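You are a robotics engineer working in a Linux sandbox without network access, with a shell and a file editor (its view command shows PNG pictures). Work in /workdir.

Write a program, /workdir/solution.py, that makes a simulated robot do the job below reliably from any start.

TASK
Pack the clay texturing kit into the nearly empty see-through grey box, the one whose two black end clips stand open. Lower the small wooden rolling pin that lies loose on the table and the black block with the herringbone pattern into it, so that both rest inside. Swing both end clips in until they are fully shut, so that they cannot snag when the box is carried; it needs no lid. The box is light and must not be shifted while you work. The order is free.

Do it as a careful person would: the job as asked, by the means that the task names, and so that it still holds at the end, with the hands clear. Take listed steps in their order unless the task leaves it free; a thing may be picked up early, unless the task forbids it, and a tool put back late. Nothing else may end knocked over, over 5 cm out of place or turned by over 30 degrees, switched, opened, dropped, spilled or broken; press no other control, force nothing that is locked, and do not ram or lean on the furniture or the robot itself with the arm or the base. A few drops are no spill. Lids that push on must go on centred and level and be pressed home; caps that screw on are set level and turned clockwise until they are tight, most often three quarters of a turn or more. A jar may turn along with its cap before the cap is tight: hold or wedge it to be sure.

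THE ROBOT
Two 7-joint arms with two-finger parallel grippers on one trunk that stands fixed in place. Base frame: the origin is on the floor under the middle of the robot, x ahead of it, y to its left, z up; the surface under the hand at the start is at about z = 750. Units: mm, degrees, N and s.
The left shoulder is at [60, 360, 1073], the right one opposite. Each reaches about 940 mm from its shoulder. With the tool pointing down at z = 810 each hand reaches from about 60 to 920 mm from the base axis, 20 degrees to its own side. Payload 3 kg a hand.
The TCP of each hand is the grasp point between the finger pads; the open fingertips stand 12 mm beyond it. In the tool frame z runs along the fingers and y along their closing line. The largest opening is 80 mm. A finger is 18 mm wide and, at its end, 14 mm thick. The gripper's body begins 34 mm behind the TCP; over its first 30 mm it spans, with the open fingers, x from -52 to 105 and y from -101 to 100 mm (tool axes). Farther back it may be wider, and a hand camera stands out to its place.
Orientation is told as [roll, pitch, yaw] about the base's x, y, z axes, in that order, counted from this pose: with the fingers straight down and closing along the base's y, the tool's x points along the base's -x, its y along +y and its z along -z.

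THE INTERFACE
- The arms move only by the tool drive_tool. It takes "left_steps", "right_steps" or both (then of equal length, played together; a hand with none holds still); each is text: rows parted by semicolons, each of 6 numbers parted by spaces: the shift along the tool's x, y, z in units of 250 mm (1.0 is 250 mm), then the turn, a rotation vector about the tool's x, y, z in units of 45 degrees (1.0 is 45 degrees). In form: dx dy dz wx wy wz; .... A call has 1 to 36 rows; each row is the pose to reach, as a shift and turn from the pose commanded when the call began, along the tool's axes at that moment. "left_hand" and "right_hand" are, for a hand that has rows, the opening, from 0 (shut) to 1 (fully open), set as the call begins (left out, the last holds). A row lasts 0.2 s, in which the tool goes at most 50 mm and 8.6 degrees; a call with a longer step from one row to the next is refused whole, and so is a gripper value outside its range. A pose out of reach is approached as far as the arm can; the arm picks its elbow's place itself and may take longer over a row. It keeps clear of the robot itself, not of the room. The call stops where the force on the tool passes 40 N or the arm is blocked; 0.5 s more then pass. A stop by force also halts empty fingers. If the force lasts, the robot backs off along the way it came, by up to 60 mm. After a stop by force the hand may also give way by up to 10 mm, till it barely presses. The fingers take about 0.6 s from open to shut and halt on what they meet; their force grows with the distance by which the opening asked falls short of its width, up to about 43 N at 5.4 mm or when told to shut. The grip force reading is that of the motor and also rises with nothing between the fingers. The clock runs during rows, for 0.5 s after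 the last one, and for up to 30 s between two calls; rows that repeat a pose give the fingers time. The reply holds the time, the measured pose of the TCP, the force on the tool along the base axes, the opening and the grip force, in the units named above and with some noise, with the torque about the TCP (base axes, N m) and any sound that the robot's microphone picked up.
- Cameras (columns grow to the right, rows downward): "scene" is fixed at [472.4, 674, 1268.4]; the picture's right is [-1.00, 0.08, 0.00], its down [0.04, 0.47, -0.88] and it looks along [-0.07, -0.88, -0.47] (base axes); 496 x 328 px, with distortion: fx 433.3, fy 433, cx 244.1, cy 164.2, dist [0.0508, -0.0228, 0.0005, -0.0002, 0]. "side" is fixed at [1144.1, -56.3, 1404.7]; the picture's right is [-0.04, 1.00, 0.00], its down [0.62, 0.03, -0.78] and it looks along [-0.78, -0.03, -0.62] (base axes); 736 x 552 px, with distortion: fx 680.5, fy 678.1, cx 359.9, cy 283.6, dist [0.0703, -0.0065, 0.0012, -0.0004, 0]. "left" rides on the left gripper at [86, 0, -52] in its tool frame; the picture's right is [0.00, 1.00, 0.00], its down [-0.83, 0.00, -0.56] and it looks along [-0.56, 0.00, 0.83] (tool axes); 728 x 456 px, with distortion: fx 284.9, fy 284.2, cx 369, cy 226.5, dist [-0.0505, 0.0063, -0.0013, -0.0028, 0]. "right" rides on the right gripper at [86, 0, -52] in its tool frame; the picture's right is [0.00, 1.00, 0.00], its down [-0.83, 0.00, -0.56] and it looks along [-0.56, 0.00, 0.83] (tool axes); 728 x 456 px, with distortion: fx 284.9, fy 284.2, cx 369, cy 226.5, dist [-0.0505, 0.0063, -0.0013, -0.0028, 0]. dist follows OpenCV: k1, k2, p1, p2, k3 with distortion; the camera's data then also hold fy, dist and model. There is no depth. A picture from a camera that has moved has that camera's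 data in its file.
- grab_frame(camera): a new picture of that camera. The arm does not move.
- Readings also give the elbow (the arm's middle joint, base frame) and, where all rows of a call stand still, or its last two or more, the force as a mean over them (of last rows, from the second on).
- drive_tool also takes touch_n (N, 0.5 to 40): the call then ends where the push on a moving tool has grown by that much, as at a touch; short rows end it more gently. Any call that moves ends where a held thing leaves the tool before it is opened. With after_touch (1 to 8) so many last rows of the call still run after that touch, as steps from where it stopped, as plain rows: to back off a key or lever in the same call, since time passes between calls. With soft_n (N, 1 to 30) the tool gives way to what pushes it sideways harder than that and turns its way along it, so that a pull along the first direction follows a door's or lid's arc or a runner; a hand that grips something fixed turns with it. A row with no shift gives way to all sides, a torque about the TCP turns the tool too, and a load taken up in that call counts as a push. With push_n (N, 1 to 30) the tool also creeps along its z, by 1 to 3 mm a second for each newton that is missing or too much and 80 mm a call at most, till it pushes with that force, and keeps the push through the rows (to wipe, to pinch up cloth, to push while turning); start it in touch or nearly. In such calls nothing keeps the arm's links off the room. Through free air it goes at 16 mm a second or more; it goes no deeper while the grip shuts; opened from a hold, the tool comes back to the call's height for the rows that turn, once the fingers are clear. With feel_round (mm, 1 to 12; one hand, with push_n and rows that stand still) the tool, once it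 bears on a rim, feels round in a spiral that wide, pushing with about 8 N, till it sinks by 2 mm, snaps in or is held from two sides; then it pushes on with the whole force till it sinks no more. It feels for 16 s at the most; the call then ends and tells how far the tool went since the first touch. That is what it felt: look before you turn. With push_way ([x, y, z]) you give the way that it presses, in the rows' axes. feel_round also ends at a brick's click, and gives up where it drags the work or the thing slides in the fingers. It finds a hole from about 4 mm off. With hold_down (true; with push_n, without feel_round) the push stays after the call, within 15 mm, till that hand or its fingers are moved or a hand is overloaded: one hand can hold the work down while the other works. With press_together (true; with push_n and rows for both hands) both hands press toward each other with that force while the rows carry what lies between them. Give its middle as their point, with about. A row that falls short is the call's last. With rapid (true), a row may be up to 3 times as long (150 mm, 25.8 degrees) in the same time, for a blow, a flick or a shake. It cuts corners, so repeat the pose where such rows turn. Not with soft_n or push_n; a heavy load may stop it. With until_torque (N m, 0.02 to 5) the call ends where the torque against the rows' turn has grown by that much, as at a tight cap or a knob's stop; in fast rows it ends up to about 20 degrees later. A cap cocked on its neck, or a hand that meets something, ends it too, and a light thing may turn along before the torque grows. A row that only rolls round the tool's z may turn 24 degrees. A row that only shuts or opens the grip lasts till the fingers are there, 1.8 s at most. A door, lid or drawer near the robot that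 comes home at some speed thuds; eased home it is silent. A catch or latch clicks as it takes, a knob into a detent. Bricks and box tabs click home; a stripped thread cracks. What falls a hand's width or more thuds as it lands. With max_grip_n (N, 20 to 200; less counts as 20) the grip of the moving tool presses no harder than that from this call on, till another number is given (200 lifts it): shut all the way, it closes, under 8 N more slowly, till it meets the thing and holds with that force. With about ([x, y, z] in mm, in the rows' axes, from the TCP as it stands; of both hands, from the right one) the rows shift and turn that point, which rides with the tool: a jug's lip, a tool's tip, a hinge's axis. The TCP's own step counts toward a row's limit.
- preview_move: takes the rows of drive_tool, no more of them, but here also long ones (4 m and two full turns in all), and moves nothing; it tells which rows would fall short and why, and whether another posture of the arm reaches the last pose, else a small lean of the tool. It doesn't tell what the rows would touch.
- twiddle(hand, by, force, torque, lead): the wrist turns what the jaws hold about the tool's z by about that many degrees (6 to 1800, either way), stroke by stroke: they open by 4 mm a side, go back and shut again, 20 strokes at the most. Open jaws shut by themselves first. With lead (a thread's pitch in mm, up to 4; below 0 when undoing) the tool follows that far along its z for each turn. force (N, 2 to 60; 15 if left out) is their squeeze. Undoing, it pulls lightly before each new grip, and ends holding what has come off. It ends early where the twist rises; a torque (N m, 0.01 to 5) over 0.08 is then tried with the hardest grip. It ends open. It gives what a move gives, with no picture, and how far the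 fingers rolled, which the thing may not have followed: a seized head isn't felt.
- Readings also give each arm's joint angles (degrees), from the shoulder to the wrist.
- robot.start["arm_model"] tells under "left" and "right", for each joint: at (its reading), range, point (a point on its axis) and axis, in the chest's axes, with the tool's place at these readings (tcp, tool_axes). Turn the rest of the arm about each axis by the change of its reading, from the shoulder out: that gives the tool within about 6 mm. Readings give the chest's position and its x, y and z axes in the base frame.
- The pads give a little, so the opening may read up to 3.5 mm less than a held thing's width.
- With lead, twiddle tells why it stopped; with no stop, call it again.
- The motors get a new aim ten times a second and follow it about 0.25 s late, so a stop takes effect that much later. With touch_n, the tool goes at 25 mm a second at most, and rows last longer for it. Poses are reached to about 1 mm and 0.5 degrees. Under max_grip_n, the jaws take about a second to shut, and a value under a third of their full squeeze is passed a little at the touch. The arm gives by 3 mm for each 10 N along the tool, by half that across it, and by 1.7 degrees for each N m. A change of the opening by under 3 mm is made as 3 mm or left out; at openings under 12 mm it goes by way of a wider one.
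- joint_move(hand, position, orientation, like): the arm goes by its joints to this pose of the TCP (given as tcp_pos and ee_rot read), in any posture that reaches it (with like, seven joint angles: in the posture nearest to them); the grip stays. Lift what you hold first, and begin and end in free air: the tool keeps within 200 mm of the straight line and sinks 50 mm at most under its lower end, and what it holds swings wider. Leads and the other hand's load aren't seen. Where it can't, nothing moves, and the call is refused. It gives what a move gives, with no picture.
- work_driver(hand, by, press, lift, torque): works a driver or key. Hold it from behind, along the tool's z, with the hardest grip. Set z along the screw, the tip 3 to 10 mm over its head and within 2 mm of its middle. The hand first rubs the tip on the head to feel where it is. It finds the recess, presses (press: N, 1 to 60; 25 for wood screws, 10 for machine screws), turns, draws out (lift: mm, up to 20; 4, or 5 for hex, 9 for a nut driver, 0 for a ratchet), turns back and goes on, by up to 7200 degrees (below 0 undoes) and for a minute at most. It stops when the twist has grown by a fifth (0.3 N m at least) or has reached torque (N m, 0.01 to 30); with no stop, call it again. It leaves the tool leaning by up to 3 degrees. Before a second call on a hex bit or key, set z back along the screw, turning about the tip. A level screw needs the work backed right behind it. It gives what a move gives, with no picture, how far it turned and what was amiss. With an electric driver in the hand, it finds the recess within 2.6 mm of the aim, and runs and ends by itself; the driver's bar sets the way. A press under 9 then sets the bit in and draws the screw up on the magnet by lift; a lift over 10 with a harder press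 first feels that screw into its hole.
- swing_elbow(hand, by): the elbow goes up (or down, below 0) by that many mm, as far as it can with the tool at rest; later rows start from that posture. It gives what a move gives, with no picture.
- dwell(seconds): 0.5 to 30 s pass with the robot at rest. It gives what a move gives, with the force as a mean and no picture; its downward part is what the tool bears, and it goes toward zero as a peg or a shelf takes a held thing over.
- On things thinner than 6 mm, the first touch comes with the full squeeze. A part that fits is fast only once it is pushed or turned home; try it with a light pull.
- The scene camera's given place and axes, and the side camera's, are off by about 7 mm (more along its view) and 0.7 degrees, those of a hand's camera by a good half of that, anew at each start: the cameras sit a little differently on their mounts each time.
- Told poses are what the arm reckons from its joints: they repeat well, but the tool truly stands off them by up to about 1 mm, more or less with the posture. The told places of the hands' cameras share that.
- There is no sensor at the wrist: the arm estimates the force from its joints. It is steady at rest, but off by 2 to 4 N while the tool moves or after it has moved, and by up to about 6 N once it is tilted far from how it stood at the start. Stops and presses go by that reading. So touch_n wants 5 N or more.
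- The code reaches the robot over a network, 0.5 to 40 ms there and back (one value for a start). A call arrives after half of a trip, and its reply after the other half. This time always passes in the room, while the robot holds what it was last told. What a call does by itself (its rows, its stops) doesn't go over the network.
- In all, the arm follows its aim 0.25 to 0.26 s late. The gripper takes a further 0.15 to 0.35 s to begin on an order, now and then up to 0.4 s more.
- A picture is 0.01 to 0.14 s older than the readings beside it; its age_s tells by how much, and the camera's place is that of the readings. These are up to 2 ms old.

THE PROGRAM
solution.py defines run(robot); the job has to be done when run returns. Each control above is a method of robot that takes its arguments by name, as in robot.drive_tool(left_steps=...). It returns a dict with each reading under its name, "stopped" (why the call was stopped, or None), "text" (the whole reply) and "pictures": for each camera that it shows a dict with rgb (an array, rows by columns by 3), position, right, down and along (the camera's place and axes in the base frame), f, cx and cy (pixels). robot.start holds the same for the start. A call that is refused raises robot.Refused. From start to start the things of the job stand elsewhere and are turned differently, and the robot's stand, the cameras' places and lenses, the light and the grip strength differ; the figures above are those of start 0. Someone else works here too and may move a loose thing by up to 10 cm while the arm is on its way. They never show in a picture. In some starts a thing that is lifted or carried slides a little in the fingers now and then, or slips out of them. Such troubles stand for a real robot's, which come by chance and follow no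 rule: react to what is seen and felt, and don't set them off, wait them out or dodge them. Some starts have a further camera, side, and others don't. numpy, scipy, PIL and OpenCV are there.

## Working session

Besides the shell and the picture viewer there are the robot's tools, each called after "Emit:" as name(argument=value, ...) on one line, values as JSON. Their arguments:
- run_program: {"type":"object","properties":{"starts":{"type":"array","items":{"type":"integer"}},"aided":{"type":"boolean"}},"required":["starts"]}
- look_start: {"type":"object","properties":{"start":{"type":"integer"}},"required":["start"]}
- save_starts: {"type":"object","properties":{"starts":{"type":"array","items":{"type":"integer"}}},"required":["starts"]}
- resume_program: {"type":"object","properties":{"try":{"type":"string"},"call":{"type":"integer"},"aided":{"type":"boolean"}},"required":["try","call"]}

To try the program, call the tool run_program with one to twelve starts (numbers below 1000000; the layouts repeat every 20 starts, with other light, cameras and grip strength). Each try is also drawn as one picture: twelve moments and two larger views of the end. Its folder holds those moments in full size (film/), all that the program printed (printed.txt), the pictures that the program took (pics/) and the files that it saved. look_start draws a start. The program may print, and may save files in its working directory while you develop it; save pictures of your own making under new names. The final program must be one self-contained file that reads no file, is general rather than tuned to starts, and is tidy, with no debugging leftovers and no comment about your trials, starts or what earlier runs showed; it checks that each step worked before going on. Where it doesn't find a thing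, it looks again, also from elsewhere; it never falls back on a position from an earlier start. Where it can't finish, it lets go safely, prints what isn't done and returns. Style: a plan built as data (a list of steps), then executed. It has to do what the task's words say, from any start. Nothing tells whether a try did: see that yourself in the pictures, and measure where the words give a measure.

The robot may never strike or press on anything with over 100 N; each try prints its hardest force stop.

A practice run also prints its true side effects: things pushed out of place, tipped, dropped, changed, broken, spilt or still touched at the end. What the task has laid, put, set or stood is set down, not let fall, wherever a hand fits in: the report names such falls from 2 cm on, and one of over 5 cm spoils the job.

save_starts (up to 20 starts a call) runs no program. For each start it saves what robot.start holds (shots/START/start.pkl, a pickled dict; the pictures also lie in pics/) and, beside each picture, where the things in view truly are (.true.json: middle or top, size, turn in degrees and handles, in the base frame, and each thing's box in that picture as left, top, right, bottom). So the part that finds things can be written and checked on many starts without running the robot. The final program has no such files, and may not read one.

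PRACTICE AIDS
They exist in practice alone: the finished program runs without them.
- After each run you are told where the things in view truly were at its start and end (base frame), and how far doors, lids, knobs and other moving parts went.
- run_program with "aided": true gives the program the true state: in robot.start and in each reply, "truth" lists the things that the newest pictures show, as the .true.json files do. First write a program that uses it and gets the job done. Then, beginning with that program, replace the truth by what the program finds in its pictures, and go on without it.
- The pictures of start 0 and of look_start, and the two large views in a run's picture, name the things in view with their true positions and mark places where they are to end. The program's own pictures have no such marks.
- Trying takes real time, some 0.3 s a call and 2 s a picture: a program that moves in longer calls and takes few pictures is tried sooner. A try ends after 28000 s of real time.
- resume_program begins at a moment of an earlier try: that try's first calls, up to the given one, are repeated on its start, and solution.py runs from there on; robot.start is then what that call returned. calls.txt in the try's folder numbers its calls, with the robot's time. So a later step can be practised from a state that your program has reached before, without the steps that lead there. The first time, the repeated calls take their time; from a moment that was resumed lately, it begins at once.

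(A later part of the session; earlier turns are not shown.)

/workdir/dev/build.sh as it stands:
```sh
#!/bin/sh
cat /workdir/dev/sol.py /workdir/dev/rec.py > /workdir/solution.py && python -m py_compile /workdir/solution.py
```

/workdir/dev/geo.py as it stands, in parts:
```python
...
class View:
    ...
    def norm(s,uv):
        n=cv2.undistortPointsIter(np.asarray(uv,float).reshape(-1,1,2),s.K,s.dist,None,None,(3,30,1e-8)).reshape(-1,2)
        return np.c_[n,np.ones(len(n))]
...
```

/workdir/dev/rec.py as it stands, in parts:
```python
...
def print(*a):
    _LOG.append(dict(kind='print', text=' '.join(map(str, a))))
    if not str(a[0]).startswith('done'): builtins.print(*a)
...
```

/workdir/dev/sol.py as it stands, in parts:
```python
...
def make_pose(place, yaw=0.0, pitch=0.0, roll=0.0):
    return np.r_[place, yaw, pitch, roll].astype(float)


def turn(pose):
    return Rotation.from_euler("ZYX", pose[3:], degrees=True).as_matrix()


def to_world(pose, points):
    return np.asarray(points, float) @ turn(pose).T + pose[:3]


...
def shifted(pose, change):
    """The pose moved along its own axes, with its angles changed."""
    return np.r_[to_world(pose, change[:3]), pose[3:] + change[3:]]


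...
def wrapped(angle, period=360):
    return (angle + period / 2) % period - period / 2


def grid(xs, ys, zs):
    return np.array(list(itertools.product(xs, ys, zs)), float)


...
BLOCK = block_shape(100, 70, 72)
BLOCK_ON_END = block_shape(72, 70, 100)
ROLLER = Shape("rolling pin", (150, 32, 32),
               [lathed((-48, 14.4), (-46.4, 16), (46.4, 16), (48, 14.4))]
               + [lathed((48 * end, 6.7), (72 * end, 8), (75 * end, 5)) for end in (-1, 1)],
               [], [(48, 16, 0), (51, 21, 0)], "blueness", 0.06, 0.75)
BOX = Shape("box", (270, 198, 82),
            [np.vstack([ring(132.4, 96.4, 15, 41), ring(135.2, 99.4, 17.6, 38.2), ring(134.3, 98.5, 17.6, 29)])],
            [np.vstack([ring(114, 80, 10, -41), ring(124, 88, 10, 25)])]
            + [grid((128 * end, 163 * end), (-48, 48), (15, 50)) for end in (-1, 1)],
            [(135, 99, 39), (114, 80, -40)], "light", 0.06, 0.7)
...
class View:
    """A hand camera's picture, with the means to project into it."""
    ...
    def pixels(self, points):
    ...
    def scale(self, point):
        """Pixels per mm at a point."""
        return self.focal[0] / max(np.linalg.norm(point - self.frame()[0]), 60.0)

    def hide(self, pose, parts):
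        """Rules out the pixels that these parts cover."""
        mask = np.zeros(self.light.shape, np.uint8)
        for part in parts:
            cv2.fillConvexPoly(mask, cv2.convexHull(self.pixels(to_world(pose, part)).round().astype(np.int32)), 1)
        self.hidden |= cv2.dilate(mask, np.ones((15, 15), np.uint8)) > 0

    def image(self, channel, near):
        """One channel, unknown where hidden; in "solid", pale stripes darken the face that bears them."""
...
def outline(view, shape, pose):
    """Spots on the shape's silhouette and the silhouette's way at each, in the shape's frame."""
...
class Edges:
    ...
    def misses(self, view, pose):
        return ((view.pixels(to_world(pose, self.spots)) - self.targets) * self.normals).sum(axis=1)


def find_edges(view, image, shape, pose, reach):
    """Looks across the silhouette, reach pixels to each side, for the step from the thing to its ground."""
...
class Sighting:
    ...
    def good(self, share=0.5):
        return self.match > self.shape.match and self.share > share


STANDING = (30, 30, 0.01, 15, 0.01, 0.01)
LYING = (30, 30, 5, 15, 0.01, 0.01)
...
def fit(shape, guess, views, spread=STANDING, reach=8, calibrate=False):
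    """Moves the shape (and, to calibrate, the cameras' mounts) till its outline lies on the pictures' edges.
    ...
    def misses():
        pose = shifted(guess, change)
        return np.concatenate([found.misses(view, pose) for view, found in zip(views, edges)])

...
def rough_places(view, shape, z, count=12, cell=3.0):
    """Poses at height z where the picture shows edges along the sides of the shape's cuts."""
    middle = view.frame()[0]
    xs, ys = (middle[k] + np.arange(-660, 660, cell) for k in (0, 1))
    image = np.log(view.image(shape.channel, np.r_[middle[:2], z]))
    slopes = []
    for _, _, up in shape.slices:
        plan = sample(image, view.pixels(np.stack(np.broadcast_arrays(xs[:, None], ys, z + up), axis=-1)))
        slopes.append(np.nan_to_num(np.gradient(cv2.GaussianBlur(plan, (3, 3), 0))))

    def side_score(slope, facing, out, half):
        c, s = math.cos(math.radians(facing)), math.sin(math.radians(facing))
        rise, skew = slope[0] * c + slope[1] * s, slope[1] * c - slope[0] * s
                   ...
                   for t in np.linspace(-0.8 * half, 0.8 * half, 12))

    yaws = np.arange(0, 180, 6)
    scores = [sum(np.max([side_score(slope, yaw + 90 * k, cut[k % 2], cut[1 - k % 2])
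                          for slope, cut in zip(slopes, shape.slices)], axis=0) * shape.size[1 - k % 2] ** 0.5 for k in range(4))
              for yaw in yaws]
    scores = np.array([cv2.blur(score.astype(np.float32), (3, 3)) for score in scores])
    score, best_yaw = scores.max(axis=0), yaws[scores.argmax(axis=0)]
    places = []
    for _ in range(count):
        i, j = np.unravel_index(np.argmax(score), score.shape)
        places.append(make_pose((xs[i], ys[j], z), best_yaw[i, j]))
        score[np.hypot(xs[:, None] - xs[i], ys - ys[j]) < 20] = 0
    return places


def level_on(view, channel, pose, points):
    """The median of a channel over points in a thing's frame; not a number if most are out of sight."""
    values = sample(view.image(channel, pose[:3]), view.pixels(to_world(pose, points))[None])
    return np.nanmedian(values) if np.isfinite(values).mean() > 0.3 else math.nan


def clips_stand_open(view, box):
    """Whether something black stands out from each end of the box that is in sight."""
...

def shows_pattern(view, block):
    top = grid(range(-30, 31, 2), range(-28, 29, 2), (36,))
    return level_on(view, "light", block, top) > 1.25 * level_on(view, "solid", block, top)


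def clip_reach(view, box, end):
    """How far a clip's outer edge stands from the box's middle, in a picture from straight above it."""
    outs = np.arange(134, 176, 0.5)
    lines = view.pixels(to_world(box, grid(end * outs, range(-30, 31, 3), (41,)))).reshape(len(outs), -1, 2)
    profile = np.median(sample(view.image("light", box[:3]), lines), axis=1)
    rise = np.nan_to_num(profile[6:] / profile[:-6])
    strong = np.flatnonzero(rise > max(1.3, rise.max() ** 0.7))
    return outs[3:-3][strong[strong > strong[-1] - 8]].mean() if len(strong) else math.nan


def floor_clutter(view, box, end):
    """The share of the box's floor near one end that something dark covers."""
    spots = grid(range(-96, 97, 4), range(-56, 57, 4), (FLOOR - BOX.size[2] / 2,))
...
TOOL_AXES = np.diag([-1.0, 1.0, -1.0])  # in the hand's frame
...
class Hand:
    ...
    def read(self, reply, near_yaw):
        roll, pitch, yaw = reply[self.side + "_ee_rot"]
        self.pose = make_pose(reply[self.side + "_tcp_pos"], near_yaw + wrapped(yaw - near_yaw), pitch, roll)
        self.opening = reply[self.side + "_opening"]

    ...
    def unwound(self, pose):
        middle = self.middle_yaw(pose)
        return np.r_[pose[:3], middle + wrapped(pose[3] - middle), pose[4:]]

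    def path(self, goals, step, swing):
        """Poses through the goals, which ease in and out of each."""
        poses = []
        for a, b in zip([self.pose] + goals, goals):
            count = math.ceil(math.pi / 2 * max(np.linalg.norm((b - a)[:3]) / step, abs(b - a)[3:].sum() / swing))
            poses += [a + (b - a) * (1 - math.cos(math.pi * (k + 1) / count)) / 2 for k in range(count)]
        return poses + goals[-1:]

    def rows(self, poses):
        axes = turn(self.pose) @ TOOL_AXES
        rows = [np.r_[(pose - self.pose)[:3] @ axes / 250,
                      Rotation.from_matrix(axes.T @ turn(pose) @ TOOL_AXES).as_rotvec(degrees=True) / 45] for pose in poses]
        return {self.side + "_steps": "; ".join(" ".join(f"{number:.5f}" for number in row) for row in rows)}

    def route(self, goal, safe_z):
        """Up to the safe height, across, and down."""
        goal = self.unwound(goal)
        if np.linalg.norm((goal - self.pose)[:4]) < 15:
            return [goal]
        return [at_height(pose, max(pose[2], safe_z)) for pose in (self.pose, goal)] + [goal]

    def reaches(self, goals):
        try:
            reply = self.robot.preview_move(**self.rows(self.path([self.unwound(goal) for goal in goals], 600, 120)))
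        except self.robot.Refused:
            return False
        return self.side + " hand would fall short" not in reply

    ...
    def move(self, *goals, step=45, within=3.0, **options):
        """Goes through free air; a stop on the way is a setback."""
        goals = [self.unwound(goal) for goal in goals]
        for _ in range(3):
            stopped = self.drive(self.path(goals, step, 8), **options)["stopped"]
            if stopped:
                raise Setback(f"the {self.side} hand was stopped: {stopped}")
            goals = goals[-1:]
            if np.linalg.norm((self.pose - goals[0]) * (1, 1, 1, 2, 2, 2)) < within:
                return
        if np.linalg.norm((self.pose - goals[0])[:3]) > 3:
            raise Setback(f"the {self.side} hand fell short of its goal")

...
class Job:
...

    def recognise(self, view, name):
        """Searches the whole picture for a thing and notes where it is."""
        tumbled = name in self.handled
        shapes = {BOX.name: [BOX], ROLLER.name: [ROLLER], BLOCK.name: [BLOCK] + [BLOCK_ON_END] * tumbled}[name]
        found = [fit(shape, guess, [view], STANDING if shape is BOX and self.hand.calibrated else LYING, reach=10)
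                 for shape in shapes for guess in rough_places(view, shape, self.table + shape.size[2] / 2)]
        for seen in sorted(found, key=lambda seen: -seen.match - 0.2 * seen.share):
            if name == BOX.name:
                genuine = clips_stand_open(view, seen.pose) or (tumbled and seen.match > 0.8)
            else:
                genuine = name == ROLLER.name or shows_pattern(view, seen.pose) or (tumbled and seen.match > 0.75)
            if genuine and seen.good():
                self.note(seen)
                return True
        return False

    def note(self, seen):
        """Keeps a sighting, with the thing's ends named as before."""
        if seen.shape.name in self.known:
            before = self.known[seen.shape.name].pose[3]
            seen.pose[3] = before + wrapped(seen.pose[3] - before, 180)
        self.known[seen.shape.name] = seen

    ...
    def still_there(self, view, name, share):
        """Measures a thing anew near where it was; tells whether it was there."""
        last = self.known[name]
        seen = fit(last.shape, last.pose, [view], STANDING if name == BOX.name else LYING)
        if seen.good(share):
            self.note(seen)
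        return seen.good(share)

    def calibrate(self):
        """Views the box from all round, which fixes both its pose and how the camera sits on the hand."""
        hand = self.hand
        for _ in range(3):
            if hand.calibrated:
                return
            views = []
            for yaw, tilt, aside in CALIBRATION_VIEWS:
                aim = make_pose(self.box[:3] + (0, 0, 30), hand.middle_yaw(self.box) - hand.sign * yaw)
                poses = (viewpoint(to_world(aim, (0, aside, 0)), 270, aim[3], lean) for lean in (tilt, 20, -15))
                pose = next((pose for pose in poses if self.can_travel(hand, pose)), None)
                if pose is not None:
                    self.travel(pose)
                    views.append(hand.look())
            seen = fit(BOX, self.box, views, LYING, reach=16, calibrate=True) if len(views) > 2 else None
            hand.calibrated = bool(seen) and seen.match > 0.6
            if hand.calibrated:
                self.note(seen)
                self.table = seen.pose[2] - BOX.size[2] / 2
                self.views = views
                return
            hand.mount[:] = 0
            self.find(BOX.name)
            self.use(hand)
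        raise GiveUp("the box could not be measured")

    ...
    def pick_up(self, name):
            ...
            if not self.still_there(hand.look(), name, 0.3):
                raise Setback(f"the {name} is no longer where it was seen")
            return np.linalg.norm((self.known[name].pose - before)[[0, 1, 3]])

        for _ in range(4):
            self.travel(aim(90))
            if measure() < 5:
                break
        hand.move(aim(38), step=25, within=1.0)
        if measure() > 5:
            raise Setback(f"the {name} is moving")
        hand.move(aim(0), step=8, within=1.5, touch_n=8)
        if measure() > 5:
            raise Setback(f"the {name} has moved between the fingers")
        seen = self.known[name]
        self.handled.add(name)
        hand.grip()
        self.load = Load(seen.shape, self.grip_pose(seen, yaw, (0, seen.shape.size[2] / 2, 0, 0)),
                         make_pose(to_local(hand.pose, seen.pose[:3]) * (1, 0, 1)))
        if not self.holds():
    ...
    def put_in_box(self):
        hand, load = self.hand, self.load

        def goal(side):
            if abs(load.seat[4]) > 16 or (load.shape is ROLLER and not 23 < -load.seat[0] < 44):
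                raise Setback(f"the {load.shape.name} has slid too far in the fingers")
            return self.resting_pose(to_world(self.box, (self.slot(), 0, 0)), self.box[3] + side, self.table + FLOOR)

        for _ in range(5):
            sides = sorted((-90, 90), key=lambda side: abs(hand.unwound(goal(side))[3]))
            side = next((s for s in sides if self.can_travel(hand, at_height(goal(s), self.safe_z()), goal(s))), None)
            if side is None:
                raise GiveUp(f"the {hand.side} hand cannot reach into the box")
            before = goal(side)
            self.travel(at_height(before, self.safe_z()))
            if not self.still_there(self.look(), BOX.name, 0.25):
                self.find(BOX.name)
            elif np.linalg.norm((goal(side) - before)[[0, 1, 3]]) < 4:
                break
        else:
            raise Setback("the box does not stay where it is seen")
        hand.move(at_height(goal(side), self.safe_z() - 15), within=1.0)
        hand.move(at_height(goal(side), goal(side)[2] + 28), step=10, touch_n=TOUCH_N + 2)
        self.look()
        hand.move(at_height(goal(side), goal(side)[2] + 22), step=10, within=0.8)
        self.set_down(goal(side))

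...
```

```bash
cd /workdir/dev && python lv.py 006_start16 24 140 | cut -c1-150
```

```text
24 r find/can_travel SHORT row 5, 6 (row 5: joint 2, 7 at its end (1 is at the shoulder); short by 8.0 mm and 70.0 degrees; another posture of the arm
25 r find/can_travel SHORT row 5, 6 (row 5: joint 2, 7 at its end (1 is at the shoulder); short by 5.0 mm and 58.0 degrees; another posture of the arm
26 34s r find/use/park/move [ 407.3 -342.2 1080.6   25.2    5.4    0.3] o80 [-1  0  0]  
27 37s r find/use/park/move [ 421.2 -399.  1100.2    0.5    0.4   -0.1] o80 [ 0  0 -1]  
29 40s l find/travel/move [ 565.3  319.8 1158.6    0.     9.9    0.1] o80 [-2  1 -4]  
30    look l find rolli [-2.3 -7.8  0.2  0.5] 1.00/1.00 
32 43s l pick_up/use/park/move [ 419.5  400.  1099.7   -0.2    0.3   -0.3] o80 [-1  1 -3]  
33 45s r pick_up/set_opening [ 420.7 -399.3 1100.4    0.6    0.4   -0.1] o55 [-1 -1  0]  
34 50s r pick_up/travel/move [ 639.2 -203.9  861.1   90.1    0.3    0. ] o55 [ 1  0 -1]  
35    look r pick_up/measure rolli [-0.2  0.9 -0.6  0.1] 1.00/1.00 
36 51s r pick_up/travel/move [ 639.4 -192.5  861.7   90.2   -0.2   -0.1] o55 [ 1 -1 -1]  
37    look r pick_up/measure rolli [-0.2  0.8 -0.6  0.1] 1.00/0.87 
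38 52s r pick_up/move [ 639.9 -193.6  810.    90.1   -0.2   -0.1] o55 [ 0 -1  0]  
39    look r pick_up/measure rolli [-0.2  1.1 -1.   0.1] 1.00/0.81 
40 55s r pick_up/move [ 639.8 -193.3  771.3   90.1    0.3    0.1] o55 [ 0 -1  1]  
41    look r pick_up/measure rolli [-0.1  1.  -1.   0.1] 1.00/0.70 
42 57s r pick_up/grip [ 639.8 -193.2  771.2   90.1    0.4    0.1] o32 [ 0 -1  1]  
43 59s r pick_up/rise_to/move [ 639.6 -192.7  786.5   90.1    0.3    0.1] o32 [ 0  1 -1]  
44    look r pick_up  seat [-30.7   0.1  -6.2  -0.1]
45 62s r pick_up/rise_to/move [ 639.7 -193.   929.6   90.1    0.3    0.1] o32 [ 0  0 -2]  
47 66s r put_in_box/travel/move [480.2  11.2 929.8   0.3   0.1   0.2] o32 [1 0 0]  
48    look r put_in_box box [-0.3  0.9 -0.4  0.1] 0.80/0.32 seat [-32.    1.3  -7.5  -1.9]
49 67s r put_in_box/move [482.1   9.8 914.1   0.    1.8  -0.2] o32 [1 1 1]  
50 73s r put_in_box/move [481.4   9.6 804.7   0.1   1.8   0.2] o32 [-1 -1  0]  
51    look r put_in_box  seat [-32.4   1.1  -7.1  -2. ]
52 74s r put_in_box/move [482.3   9.8 797.7   0.    2.2  -0.3] o32 [-1 -1 -1]  
53 75s r put_in_box/move [482.3   9.6 797.5   0.    2.2   0.2] o32 [-1 -1 -2]  
54 78s r put_in_box/set_down [482.2  10.3 775.6   0.    2.    0.2] o32 [0 0 0] stopped in row 11 (right hand): the force on the tool changed by as muc
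55 79s r put_in_box/set_down/set_opening [482.   10.3 775.6   0.5   1.5   0.2] o46 [0 0 0]  
56 83s r put_in_box/set_down/rise_to/move [482.8  10.7 929.6   0.5   1.5   0.2] o46 [0 0 0]  
58 85s r find/travel/move [ 442.2   11.6 1052.4    0.1   10.    -0.1] o46 [ 0  0 -1]  
59    look r find rolli [-1.1  1.7 -1.9  0.4] 1.00/1.00 | block [ 0.8 -0.7 -3.1  0.5] 0.82/1.00 | box [-0.5  1.4 -0.4  0.1] 0.93/1.00 
   >> done: lay the rolling pin in the box
61 89s r find/travel/move [ 460.4 -300.6 1053.2   -0.3    9.9   -0.3] o46 [2 2 1]  
62    look r find rolli [-2.1  2.  -0.7  0.4] 0.99/1.00 | block [-0.3  1.  -2.9  0.1] 0.74/1.00 | box [-1.4  0.7 -0.4 -0. ] 0.79/0.72 
64 92s r pick_up/set_opening [ 461.2 -300.4 1052.8   -0.3   10.    -0.3] o80 [2 1 0]  
65 97s r pick_up/travel/move [ 469.6 -298.6  897.4   89.9    0.     0.1] o80 [1 0 0]  
66    look r pick_up/measure block [-0.3  1.8 -2.1  0.1] 0.93/1.00 
67 99s r pick_up/move [ 469.5 -298.2  846.    90.3   -0.1    0.2] o80 [0 0 0]  
68    look r pick_up/measure block [-0.1  1.5 -1.1  0. ] 0.89/1.00 
69 101s r pick_up/move [ 470.  -298.4  807.6   90.     0.    -0.1] o80 [0 0 0]  
70    look r pick_up/measure block [ 0.2  2.  -0.8 -0. ] 1.00/0.59 
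71 104s r pick_up/grip [ 469.9 -298.5  807.7   90.     0.     0. ] o70 [ 1  0 -1]  
72 105s r pick_up/rise_to/move [ 469.3 -298.3  822.5   90.    -0.1    0. ] o70 [ 1  0 -4]  
73    look r pick_up  seat [  0.9   0.2 -22.3   0.5]
74 107s r pick_up/rise_to/move [ 469.7 -298.9  929.3   90.    -0.1    0. ] o70 [ 1  1 -4]  
76 112s r put_in_box/travel/move [446.7 -53.9 929.6  -0.1  -0.6  -0.2] o70 [ 0 -1 -3]  
77    look r put_in_box box [ 0.   1.1 -0.4  0.2] 0.99/0.64 seat [ -0.7   1.  -22.5   0.7]
78 113s r put_in_box/move [451.5 -55.2 914.8   0.4  -0.7   0.4] o70 [ 0  0 -2]  
79 114s r put_in_box/move [450.5 -55.  914.6  -0.1  -0.7  -0.1] o70 [ 0  1 -3]  
80 118s r put_in_box/move [450.7 -54.6 839.4  -0.1  -0.7  -0.1] o70 [ 1  0 -2]  
81    look r put_in_box  seat [ -1.    1.5 -22.8   0.5]
82 119s r put_in_box/move [450.8 -55.  833.7   0.5  -0.7  -0.1] o70 [ 1  1 -4]  
83 120s r put_in_box/move [451.4 -55.8 834.1  -0.1  -0.2  -0.2] o70 [ 1  0 -4]  
84 121s r put_in_box/move [450.8 -55.9 834.4   0.4  -0.7   0.3] o70 [ 1  0 -4]  
85 123s r put_in_box/set_down [450.5 -55.  812.3   0.5  -0.7   0.3] o70 [ 0  2 -2] stopped in row 10 (right hand): the force on the tool changed by as
86 125s r put_in_box/set_down/set_opening [450.4 -55.  812.2   0.5  -0.7  -0.2] o80 [0 1 0]  
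87 128s r put_in_box/set_down/rise_to/move [451.7 -55.4 929.5   0.5  -0.6  -0.2] o80 [0 0 0]  
89 130s r find/travel/move [ 440.9  -53.7 1052.9   -0.5    9.9    0.3] o80 [1 0 0]  
90    look r find rolli [-1.1  2.2 -2.1  0.6] 1.00/1.00 | block [ 4.5  1.4 -9.1  0.2] 0.76/1.00 | box [-0.9  1.3 -0.4  0.1] 0.90/1.00 
   >> done: set the block in the box
92 134s r shut_clip/set_opening [ 441.8  -53.7 1052.6   -0.4   10.3    0.3] o0 [1 0 0]  
93 140s r shut_clip/travel/move [ 450.5 -191.3  915.7  -89.4   44.8    0.2] o0 [ 2 -2  2]  
94    look r shut_clip box [-1.   1.  -0.4 -0. ] 0.83/0.66 
95 142s r shut_clip/move [ 449.  -177.3  815.5  -89.9   45.2    0.2] o0 [ 2 -1  1]  
96 145s r shut_clip [ 449.  -164.6  833.8  -90.3   44.9   -0.4] o0 [ 1 -2  1]  
97 146s r shut_clip [ 449.1 -163.   835.6  -89.8   44.9    0.3] o0 [ 1 -1  1]  
98 147s r shut_clip [ 448.6 -162.6  835.5  -89.8   44.9    0.3] o0 [ 1 -1  1]  click
99 149s r shut_clip/move [ 449.3 -192.2  915.   -90.3   45.4   -0.4] o0 [ 1 -2  2]  
101 150s r shut_clip/travel/move [ 449.3 -191.1  916.2  -90.3   44.9   -0.4] o0 [ 1 -2  1]  
102    look r shut_clip box [-1.2  1.1 -0.4  0. ] 0.85/0.67 
   >> done: shut the clip at the block's end
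104 156s r shut_clip/use/park/move [ 418.7 -399.1 1100.     0.    -0.1   -0.2] o0 [-1  1  0]  
106 161s l shut_clip/calibrate/travel/move [493.2 122.8 975.   47.2  44.9   0.1] o80 [ 1  1 -3]  
107    look l shut_clip/calibrate  
109 166s l shut_clip/calibrate/travel/move [ 411.9  -51.7 1014.8  -12.3    0.3   -0.3] o80 [ 0  3 -3]  
110    look l shut_clip/calibrate  
112 170s l shut_clip/calibrate/travel/move [ 511.9   16.5 1014.8  -97.9    0.2    0.1] o80 [-1  0 -2]  
113    look l shut_clip/calibrate  
115 176s l shut_clip/calibrate/travel/move [337.3  67.4 974.6 172.5  45.3   0.1] o80 [-1  2  0]  
116    look l shut_clip/calibrate box [0.9 0.5 0.9 0. ] 0.95/0.97 
117 179s l shut_clip/set_opening [337.   67.2 974.4 172.1  45.2   0.1] o0 [-1  2  0]  
118 186s l shut_clip/travel/move [420.6 160.  943.   16.1  45.3  -0.1] o0 [ 2 -1 -3]  
119 191s l shut_clip/travel/move [450.7 192.6 916.9  89.7  44.7  -0.1] o0 [ 0  3 -2]  
120    look l shut_clip box [0.8 0.  0.9 0. ] 0.89/0.64 
121 194s l shut_clip/move [451.1 177.9 817.3  90.   44.9  -0.1] o0 [ 1  0 -2]  
122 196s l shut_clip [450.5 165.4 834.6  90.   44.9  -0.1] o0 [ 0  0 -2]  
123 197s l shut_clip [451.4 164.4 836.9  90.   45.5  -0.1] o0 [ 0  1 -2]  
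124 198s l shut_clip [450.8 163.6 836.4  90.   45.   -0.1] o0 [-1  2 -2]  
125 199s l shut_clip [450.9 162.5 836.4  90.   45.   -0.1] o0 [-1  2 -2]  click
126 201s l shut_clip/move [450.6 192.  917.4  90.1  44.8   0.5] o0 [-1 -2 -3]  
128 202s l shut_clip/travel/move [450.8 192.  917.2  90.1  44.8  -0.2] o0 [-1 -1 -3]  
129    look l shut_clip box [ 0.8 -0.   0.9  0. ] 0.88/0.64 
   >> done: shut the clip at the other end
131 208s l find/travel/move [ 440.4   14.  1054.5   -0.1   10.1   -0.3] o0 [ 0  1 -3]  
132    look l find rolli [ 0.4  0.8 -1.3  0.4] 1.00/1.00 | block [-5.9 -9.3 16.6 -0.4] 0.62/1.00 | box [ 0.9  0.3  0.9 -0. ] 0.93/1.00 
   >> done: see that the rolling pin is still inside
134 212s l find/travel/move [ 435.2  -65.  1053.9    0.1    9.9    0.2] o0 [-1  2 -2]  
135    look l find rolli [ 0.7  1.7 -0.7  0.5] 1.00/1.00 | block [ -5.    6.5  18.9 -88.8] 0.70/1.00 | box [ 0.9  0.6  0.9 -0. ] 0.92/1.00 
   >> done: see that the block is still inside
136 218s l clear_hands/park/move [ 422.1  400.9 1099.1   -0.1    0.    -0.3] o0 [ 0  1 -2]  
   >> done: take the hands away
```

```bash
cd /workdir/dev && cat > data.py <<'E'
import glob,json,pickle,cv2,numpy as np,sys
from sol import *
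np.set_printoptions(suppress=True,precision=2,linewidth=200)
NAME={'box':'spares box','block':'black pattern block','rolling pin':'thick wooden roller'}
def looks(pat):
    out=[]
    for run in sorted(glob.glob('/workdir/runs/'+pat)):
        L=pickle.load(open(run+'/log.pkl','rb'))
        for i,e in enumerate(L):
            if e['kind']=='grab_frame':
                e['run']=run.split('/')[-1]; e['file']='%s/pics/%03d_%s.png'%(run,e['n'],e['side']); e['next']=next((x for x in L[i+1:] if 'known' in x),e)
                e['pose'],e['open']=e['poses'][e['side']]; e['truth']={t['name']:t for t in e['out'].get('truth',[])}; out.append(e)
    return out
def view(e,hide=True):
    p=json.load(open(e['file'][:-3]+'json')); e['rgb']=p['rgb']=cv2.imread(e['file'])[:,:,::-1].copy()
    v=e['view']=View(p,e['next']['mounts'][e['side']].copy(),e['pose'],e['open'])
    if hide and e['next']['seat'] is not None and e['seat'] is not None: v.hide(shifted(e['pose'],e['next']['seat']),(ROLLER if e['open']<50 else BLOCK).parts)
    return v
def one(pat,n): return next(e for e in looks(pat) if e['n']==n)
def true(e,shape):
    t=e['truth'].get(NAME[shape.name])
    if t is None: return None
    return make_pose(t['centre'],t['yaw']+(90 if t['size'][1]>t['size'][0] else 0))
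def err(p,t): 
    d=p-t; d[3]=wrapped(d[3],180); return d
def draw(e,items):
    v=e['view']; im=e['rgb'][:,:,::-1].copy(); im[v.hidden]=im[v.hidden]*0.6
    for shape,pose in items:
        for q in v.pixels(to_world(pose,outline(v,shape,pose)[0])): cv2.circle(im,tuple(q.round().astype(int).tolist()),1,(0,0,255),-1)
        d=find_edges(v,v.image(shape.channel,pose[:3]),shape,pose,3)
        for q in d.targets[abs(d.misses(v,pose))<max(1.5,v.scale(pose[:3]))]: cv2.circle(im,tuple(q.round().astype(int).tolist()),1,(0,255,0),-1)
    return im
def sheet(ims,cols=3,s=.8,out='/workdir/pics/m.png'):
    ims=[cv2.resize(i,None,fx=s,fy=s,interpolation=cv2.INTER_AREA) for i in ims]
    while len(ims)%cols: ims.append(ims[0]*0)
    cv2.imwrite(out,np.vstack([np.hstack(ims[i:i+cols]) for i in range(0,len(ims),cols)]))
E
cat > t5.py <<'E'
from data import *
ims=[]
for pat,n in (('006_start3',48),('006_start3',51),('006_start16',48),('006_start16',77),('006_start16',132),('006_start16',135)):
    e=one(pat,n); v=view(e); sh=BOX if n<100 else BLOCK
    f=fit(sh,true(e,sh),[v],STANDING if sh is BOX else LYING); print(n,err(f.pose,true(e,sh)),f.match,f.share)
    ims.append(draw(e,[(sh,f.pose)]+([(BOX,e['next']['known']['box'][0])] if n==51 else [])))
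sheet(ims,3,.85)
E
python t5.py
```

```text
48 [0. 0. 0. 0. 0. 0.] 0.0 0.0
51 [0. 0. 0. 0. 0. 0.] 0.0 0.0Traceback (most recent call last):
  File "/workdir/dev/t5.py", line 4, in <module>
    e=one(pat,n); v=view(e); sh=BOX if n<100 else BLOCK
                    ~~~~^^^
  File "/workdir/dev/data.py", line 15, in view
    p=json.load(open(e['file'][:-3]+'json')); e['rgb']=p['rgb']=cv2.imread(e['file'])[:,:,::-1].copy()
                ~~~~^^^^^^^^^^^^^^^^^^^^^^^
FileNotFoundError: [Errno 2] No such file or directory: '/workdir/runs/006_start16/pics/048_right.json'
```

View /workdir/pics/m.png

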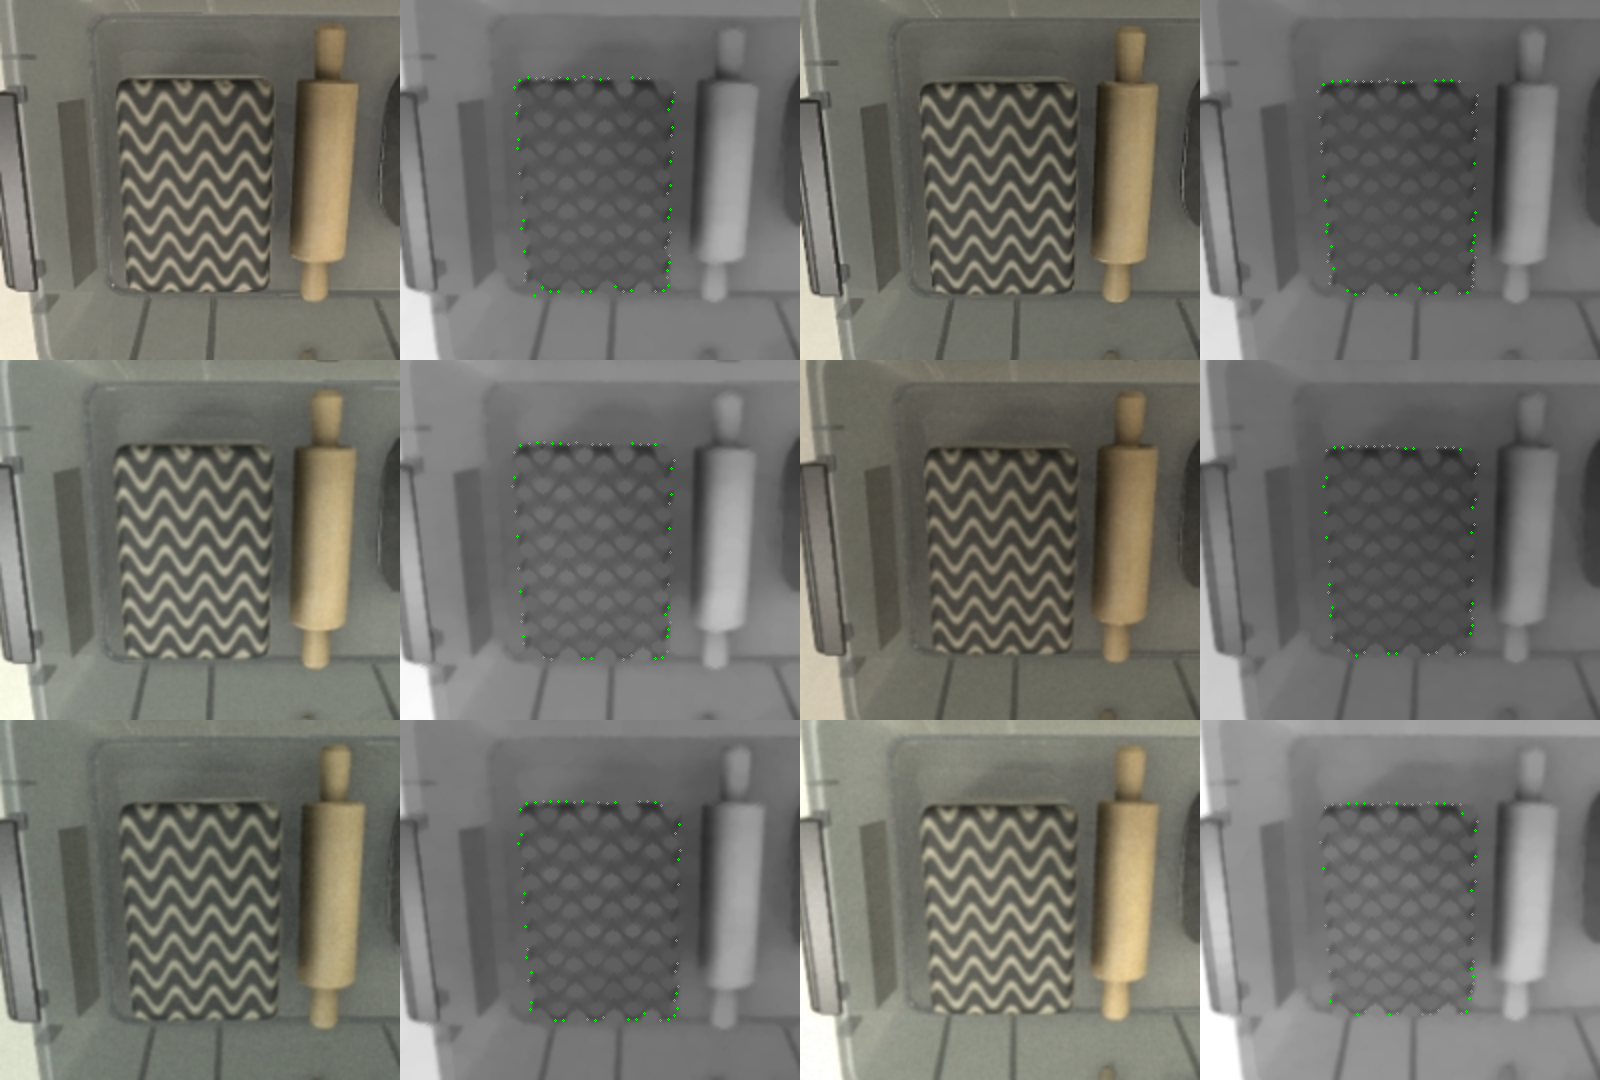

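```bash
cd /workdir/dev && ls ../runs/006_start16/pics/*.png ../runs/006_start3/pics/*.png | sed 's/.*\///' | tr '\n' ' '; python -c "
from data import *
print([e['n'] for e in looks('006_start16')],[e['n'] for e in looks('006_start3')])"
```

```text
000_left.png 000_right.png 000_scene.png 000_side.png 005_right.png 009_right.png 013_right.png 016_right.png 020_right.png 036_left.png 043_right.png 045_right.png 047_right.png 050_right.png 053_right.png 058_right.png 063_right.png 073_right.png 076_right.png 082_right.png 084_right.png 086_right.png 090_right.png 095_right.png 100_right.png 110_right.png 115_right.png 125_right.png 131_left.png 134_left.png 138_left.png 141_left.png 146_left.png 156_left.png 160_left.png 163_left.png 000_left.png 000_right.png 000_scene.png 000_side.png 004_right.png 008_right.png 012_right.png 015_right.png 019_right.png 035_left.png 041_right.png 043_right.png 045_right.png 048_right.png 051_right.png 056_right.png 060_right.png [4, 7, 10, 13, 16, 30, 35, 37, 39, 41, 44, 48, 51, 59, 62, 66, 68, 70, 73, 77, 81, 90, 94, 102, 107, 110, 113, 116, 120, 129, 132, 135] [4, 7, 10, 13, 16, 30, 35, 37, 39, 41, 44, 48, 51]
```

```bash
cd /workdir/dev && python - <<'E'
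s=open('data.py').read()
s=s.replace("L=pickle.load(open(run+'/log.pkl','rb'))\n","L=pickle.load(open(run+'/log.pkl','rb')); fs=iter(f for f in sorted(glob.glob(run+'/pics/*.png')) if '/000_' not in f)\n").replace("e['file']='%s/pics/%03d_%s.png'%(run,e['n'],e['side'])","e['file']=next(fs)")
open('data.py','w').write(s)
E
python t5.py; sed -n 1,12p ../runs/006_start3/calls.txt
```

```text
48 [-0.36 -1.33  0.    0.27  0.    0.  ] 0.8761904761904762 0.3409090909090909
51 [-1.15 -0.86 -0.    0.02 -0.    0.  ] 0.9625 0.48484848484848486
48 [-0.78  0.91  0.    0.18 -0.    0.  ] 0.7938144329896907 0.31596091205211724
77 [ 0.06  1.19 -0.    0.15  0.    0.  ] 1.0 0.639344262295082
132 [ 0.92  0.69 -1.48  1.26 -0.    0.  ] 0.4 1.0
135 [ 2.44  1.16 -3.   -0.31 -0.    0.  ] 0.6623376623376623 1.0
1 2.6 s drive_tool
2 2.6 s preview_move
3 4.5 s drive_tool
4 4.5 s grab_frame
5 5.7 s preview_move
6 9.9 s drive_tool
7 9.9 s grab_frame
8 9.9 s preview_move
9 14.9 s drive_tool
10 14.9 s grab_frame
11 14.9 s preview_move
12 19.1 s drive_tool
```

View /workdir/pics/m.png

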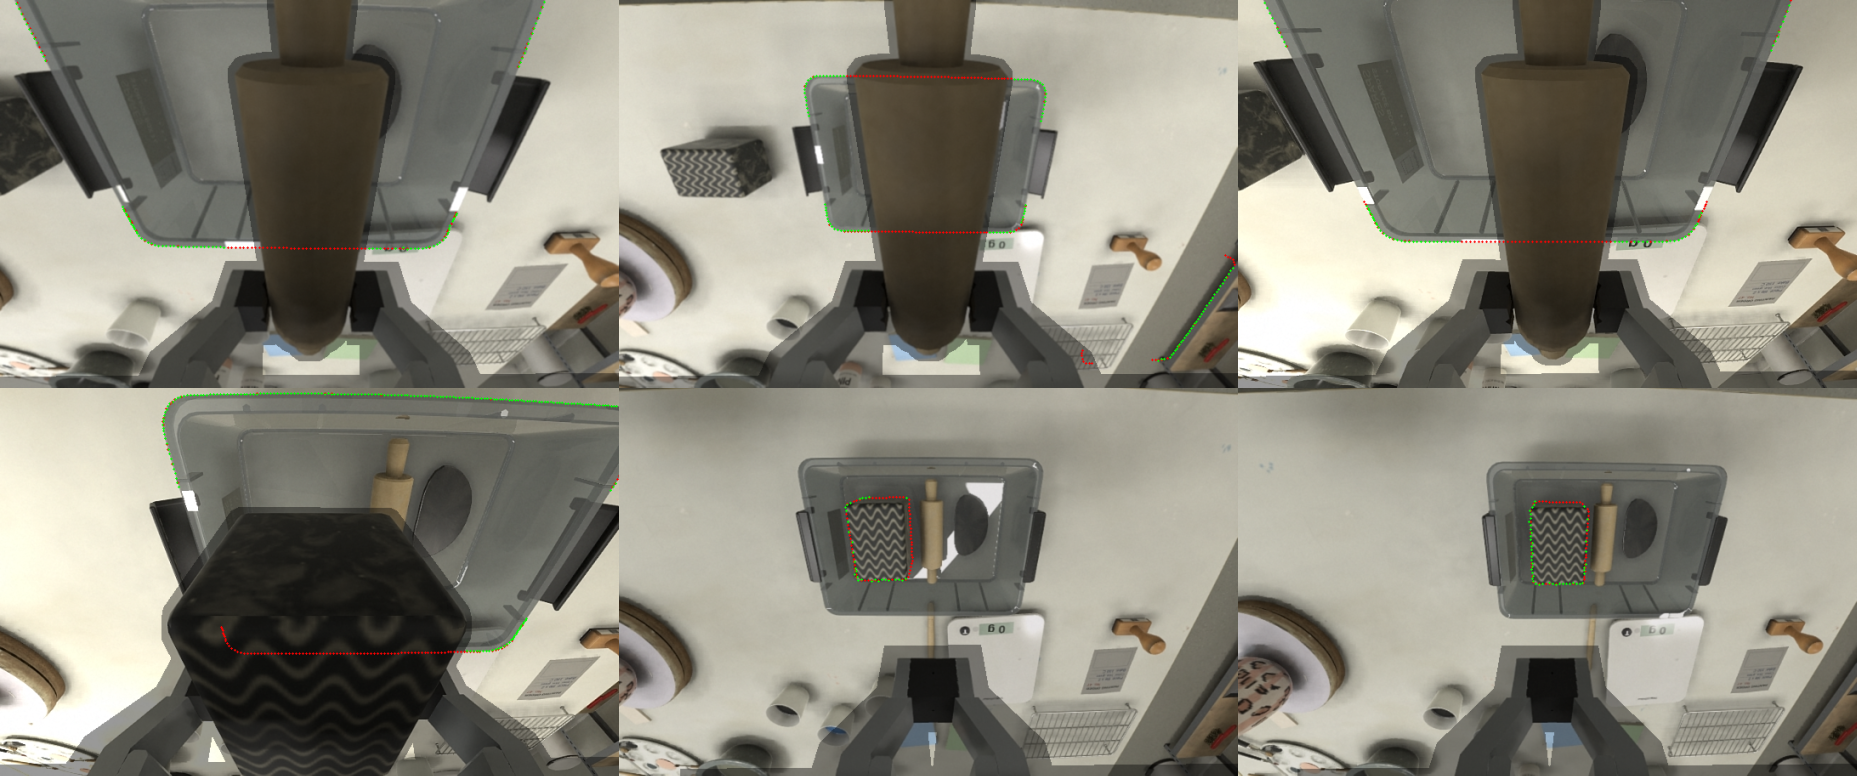

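```bash
cd /workdir/dev && python - <<'E'
s=open('sol.py').read()
def rep(a,b):
    global s
    assert s.count(a)==1,(s.count(a),a)
    s=s.replace(a,b)
def between(a,b,new):
    global s
    i=s.index(a); j=s.index(b,i); s=s[:i]+new+s[j:]
rep('''    xs, ys = (middle[k] + np.arange(-660, 660, cell) for k in (0, 1))
''','''    radius = 1.15 * (middle[2] - z)
    xs, ys = (middle[k] + np.arange(-radius - 170, radius + 170, cell) for k in (0, 1))
''')
rep('''    places = []
    for _ in range(count):''','''    score[np.hypot(xs[:, None] - middle[0], ys - middle[1]) > radius] = 0
    places = []
    for _ in range(count):''')
between('def shows_pattern','def clip_reach','''def shows_pattern(view, block):
    """Whether pale stripes cover each quarter of the block's top."""
    quarter = grid(range(15, 45, 2), range(8, 30, 2), (36,))
    return all(level_on(view, "light", block, quarter * signs) > 1.2 * level_on(view, "solid", block, quarter * signs)
               for signs in grid((-1, 1), (-1, 1), (1,)))


def bears_its_marks(view, seen):
    """Whether a sighting shows what the task tells the thing by."""
    if seen.shape is BOX:
        return seen.good() and clips_stand_open(view, seen.pose)
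    if seen.shape is BLOCK:
        return seen.match > 0.35 and shows_pattern(view, seen.pose)
    return seen.shape is ROLLER and seen.good()


''')
between('    def rows(self','    def route(','''    def rows(self, poses):
        """The poses as rows along the tool's axes; the turns run on smoothly past half a circle."""
        axes, rows = turn(self.pose) @ TOOL_AXES, [np.zeros(6)]
        for pose in poses:
            short = Rotation.from_matrix(axes.T @ turn(pose) @ TOOL_AXES).as_rotvec(degrees=True) / 45
            long = short * (1 - 8 / max(np.linalg.norm(short), 1e-6))
            rows.append(np.r_[(pose - self.pose)[:3] @ axes / 250, min(short, long, key=lambda way: np.linalg.norm(way - rows[-1][3:]))])
        return {self.side + "_steps": "; ".join(" ".join(f"{number:.5f}" for number in row) for row in rows[1:])}

''')
rep("self.path([self.unwound(goal) for goal in goals], 600, 120)","self.path([self.unwound(goal) for goal in goals], 400, 60)")
rep("np.linalg.norm((self.pose - goals[0]) * (1, 1, 1, 2, 2, 2)) < within","np.linalg.norm(self.pose - goals[0]) < within")
between('    def recognise(self','    def note(','''    def recognise(self, view, name):
        """Searches the whole picture for a thing and notes where it is.

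        One that has been handled may have lost its marks (clips shut, pattern down): its shape near its last place will do.
        """
        handled = name in self.handled
        shapes = {BOX.name: [BOX], ROLLER.name: [ROLLER], BLOCK.name: [BLOCK] + [BLOCK_ON_END] * handled}[name]
        found = [fit(shape, guess, [view], STANDING if shape is BOX and self.hand.calibrated else LYING, reach=10)
                 for shape in shapes for guess in rough_places(view, shape, self.table + shape.size[2] / 2)]
        found.sort(key=lambda seen: -seen.match - 0.2 * seen.share)
        marked = (seen for seen in found if bears_its_marks(view, seen))
        near = (seen for seen in found if handled and seen.match > 0.75 and seen.share > 0.35
                and np.linalg.norm((seen.pose - self.known[name].pose)[:2]) < 200)
        seen = next(itertools.chain(marked, near), None)
        if seen:
            self.note(seen)
        return bool(seen)

''')
between('        seen = fit(last.shape, last.pose','    def calibrate(','''        for reach in (6, 16):
            seen = fit(last.shape, last.pose, [view], STANDING if name == BOX.name else LYING, reach)
            if seen.good(share):
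                self.note(seen)
                return True
        return False

''')
s=s.replace('within=1.0','within=1.5').replace('within=0.8','within=1.3')
open('sol.py','w').write(s)
E
cat > t9.py <<'E'
from data import *
import collections,types
A=collections.defaultdict(list)
for e in looks(sys.argv[1]):
    if 'find' not in e['stack']: continue
    v=view(e); J=Job.__new__(Job); J.table=e['table']; J.hand=types.SimpleNamespace(calibrated=bool(v.mount.any())); out=[]
    for sh in (BOX,ROLLER,BLOCK):
        t=true(e,sh)
        if t is None: continue
        J.known={sh.name:Sighting(sh,t+[30,30,0,0,0,0],1,1)}; J.handled={sh.name}
        ok=J.recognise(v,sh.name); k=J.known[sh.name]
        out.append('%s %s %.2f/%.2f'%(sh.name[:5],err(k.pose,t)[:4].round(1),k.match,k.share) if ok else sh.name+' MISSED')
    print(e['run'],e['n'],' | '.join(out))
E
python t9.py '006*'; ./build.sh
```

```text
006_start16 4 box [-2.5 -0.3  0.6  0. ] 1.00/0.51 | rolli [-2.8 -0.6  0.3  0.3] 1.00/1.00 | block [-2.5 -2.6 -2.2  0. ] 1.00/1.00
006_start16 30 box [-3.1 -6.2  1.5 -0.1] 0.91/0.44 | rolling pin MISSED | block MISSED
006_start16 59 box [-0.5  1.4 -0.4  0.1] 0.93/1.00 | rolli [-1.1  1.7 -1.9  0.4] 1.00/1.00 | block [ 0.8 -0.6 -3.1  0.5] 0.82/1.00
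006_start16 62 box [-1.4  0.7 -0.4 -0. ] 0.79/0.72 | rolli [-2.1  2.  -0.7  0.4] 0.99/1.00 | block [-0.4  1.  -2.9  0.1] 0.74/1.00
006_start16 90 box [-0.9  1.3 -0.4  0.1] 0.90/1.00 | rolli [-1.   2.3 -2.1  0.7] 1.00/1.00 | block [ 4.7  1.4 -9.3  0.3] 0.75/1.00
006_start16 132 box [ 0.9  0.3  0.9 -0. ] 0.93/1.00 | rolli [ 0.4  0.8 -1.2  0.4] 1.00/1.00 | block [ -5.8  -9.   -3.3 -89.3] 0.44/1.00
006_start16 135 box [ 0.9  0.6  0.9 -0. ] 0.92/1.00 | rolli [ 0.7  1.7 -0.7  0.5] 1.00/1.00 | block [ 9.8  1.  -7.3  0.4] 0.58/1.00
006_start3 4 box [-0.2 -3.6  0.8 -0.7] 1.00/1.00 | rolli [-2.5 -6.2  0.3 -0.3] 1.00/1.00 | block [-3.  -5.4 -2.1 -1.1] 0.96/1.00
006_start3 30 box [-7.6  5.5 -2.1  0.2] 0.99/1.00 | rolli [-9.8 10.8 -0.5  0.5] 1.00/1.00 | block MISSED
006_start3 51 box [-1.2 -0.8  0.3  0. ] 0.96/0.48 | rolling pin MISSED | block [-0.9 -2.5 -2.4  0.6] 0.83/1.00
```

```bash
cd /workdir/dev && python - <<'E'
s=open('sol.py').read()
def rep(a,b):
    global s
    assert s.count(a)==1,(s.count(a),a)
    s=s.replace(a,b)
rep("seen.match > 0.35 and shows","seen.match > 0.25 and shows")
rep('''        found = [fit(shape, guess, [view], STANDING if shape is BOX and self.hand.calibrated else LYING, reach=10)
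                 for shape in shapes for guess in rough_places(view, shape, self.table + shape.size[2] / 2)]
''','''        guesses = [(shape, guess) for shape in shapes for guess in rough_places(view, shape, self.table + shape.size[2] / 2)]
        if name in self.known and self.known[name].pose[2] < self.table + 60:
            guesses.append((self.known[name].shape, self.known[name].pose))
        spread = STANDING if name == BOX.name and self.hand.calibrated else LYING
        found = [fit(shape, guess, [view], spread, reach=10) for shape, guess in guesses]
''')
open('sol.py','w').write(s)
E
./build.sh
```

```text
(no output)
```

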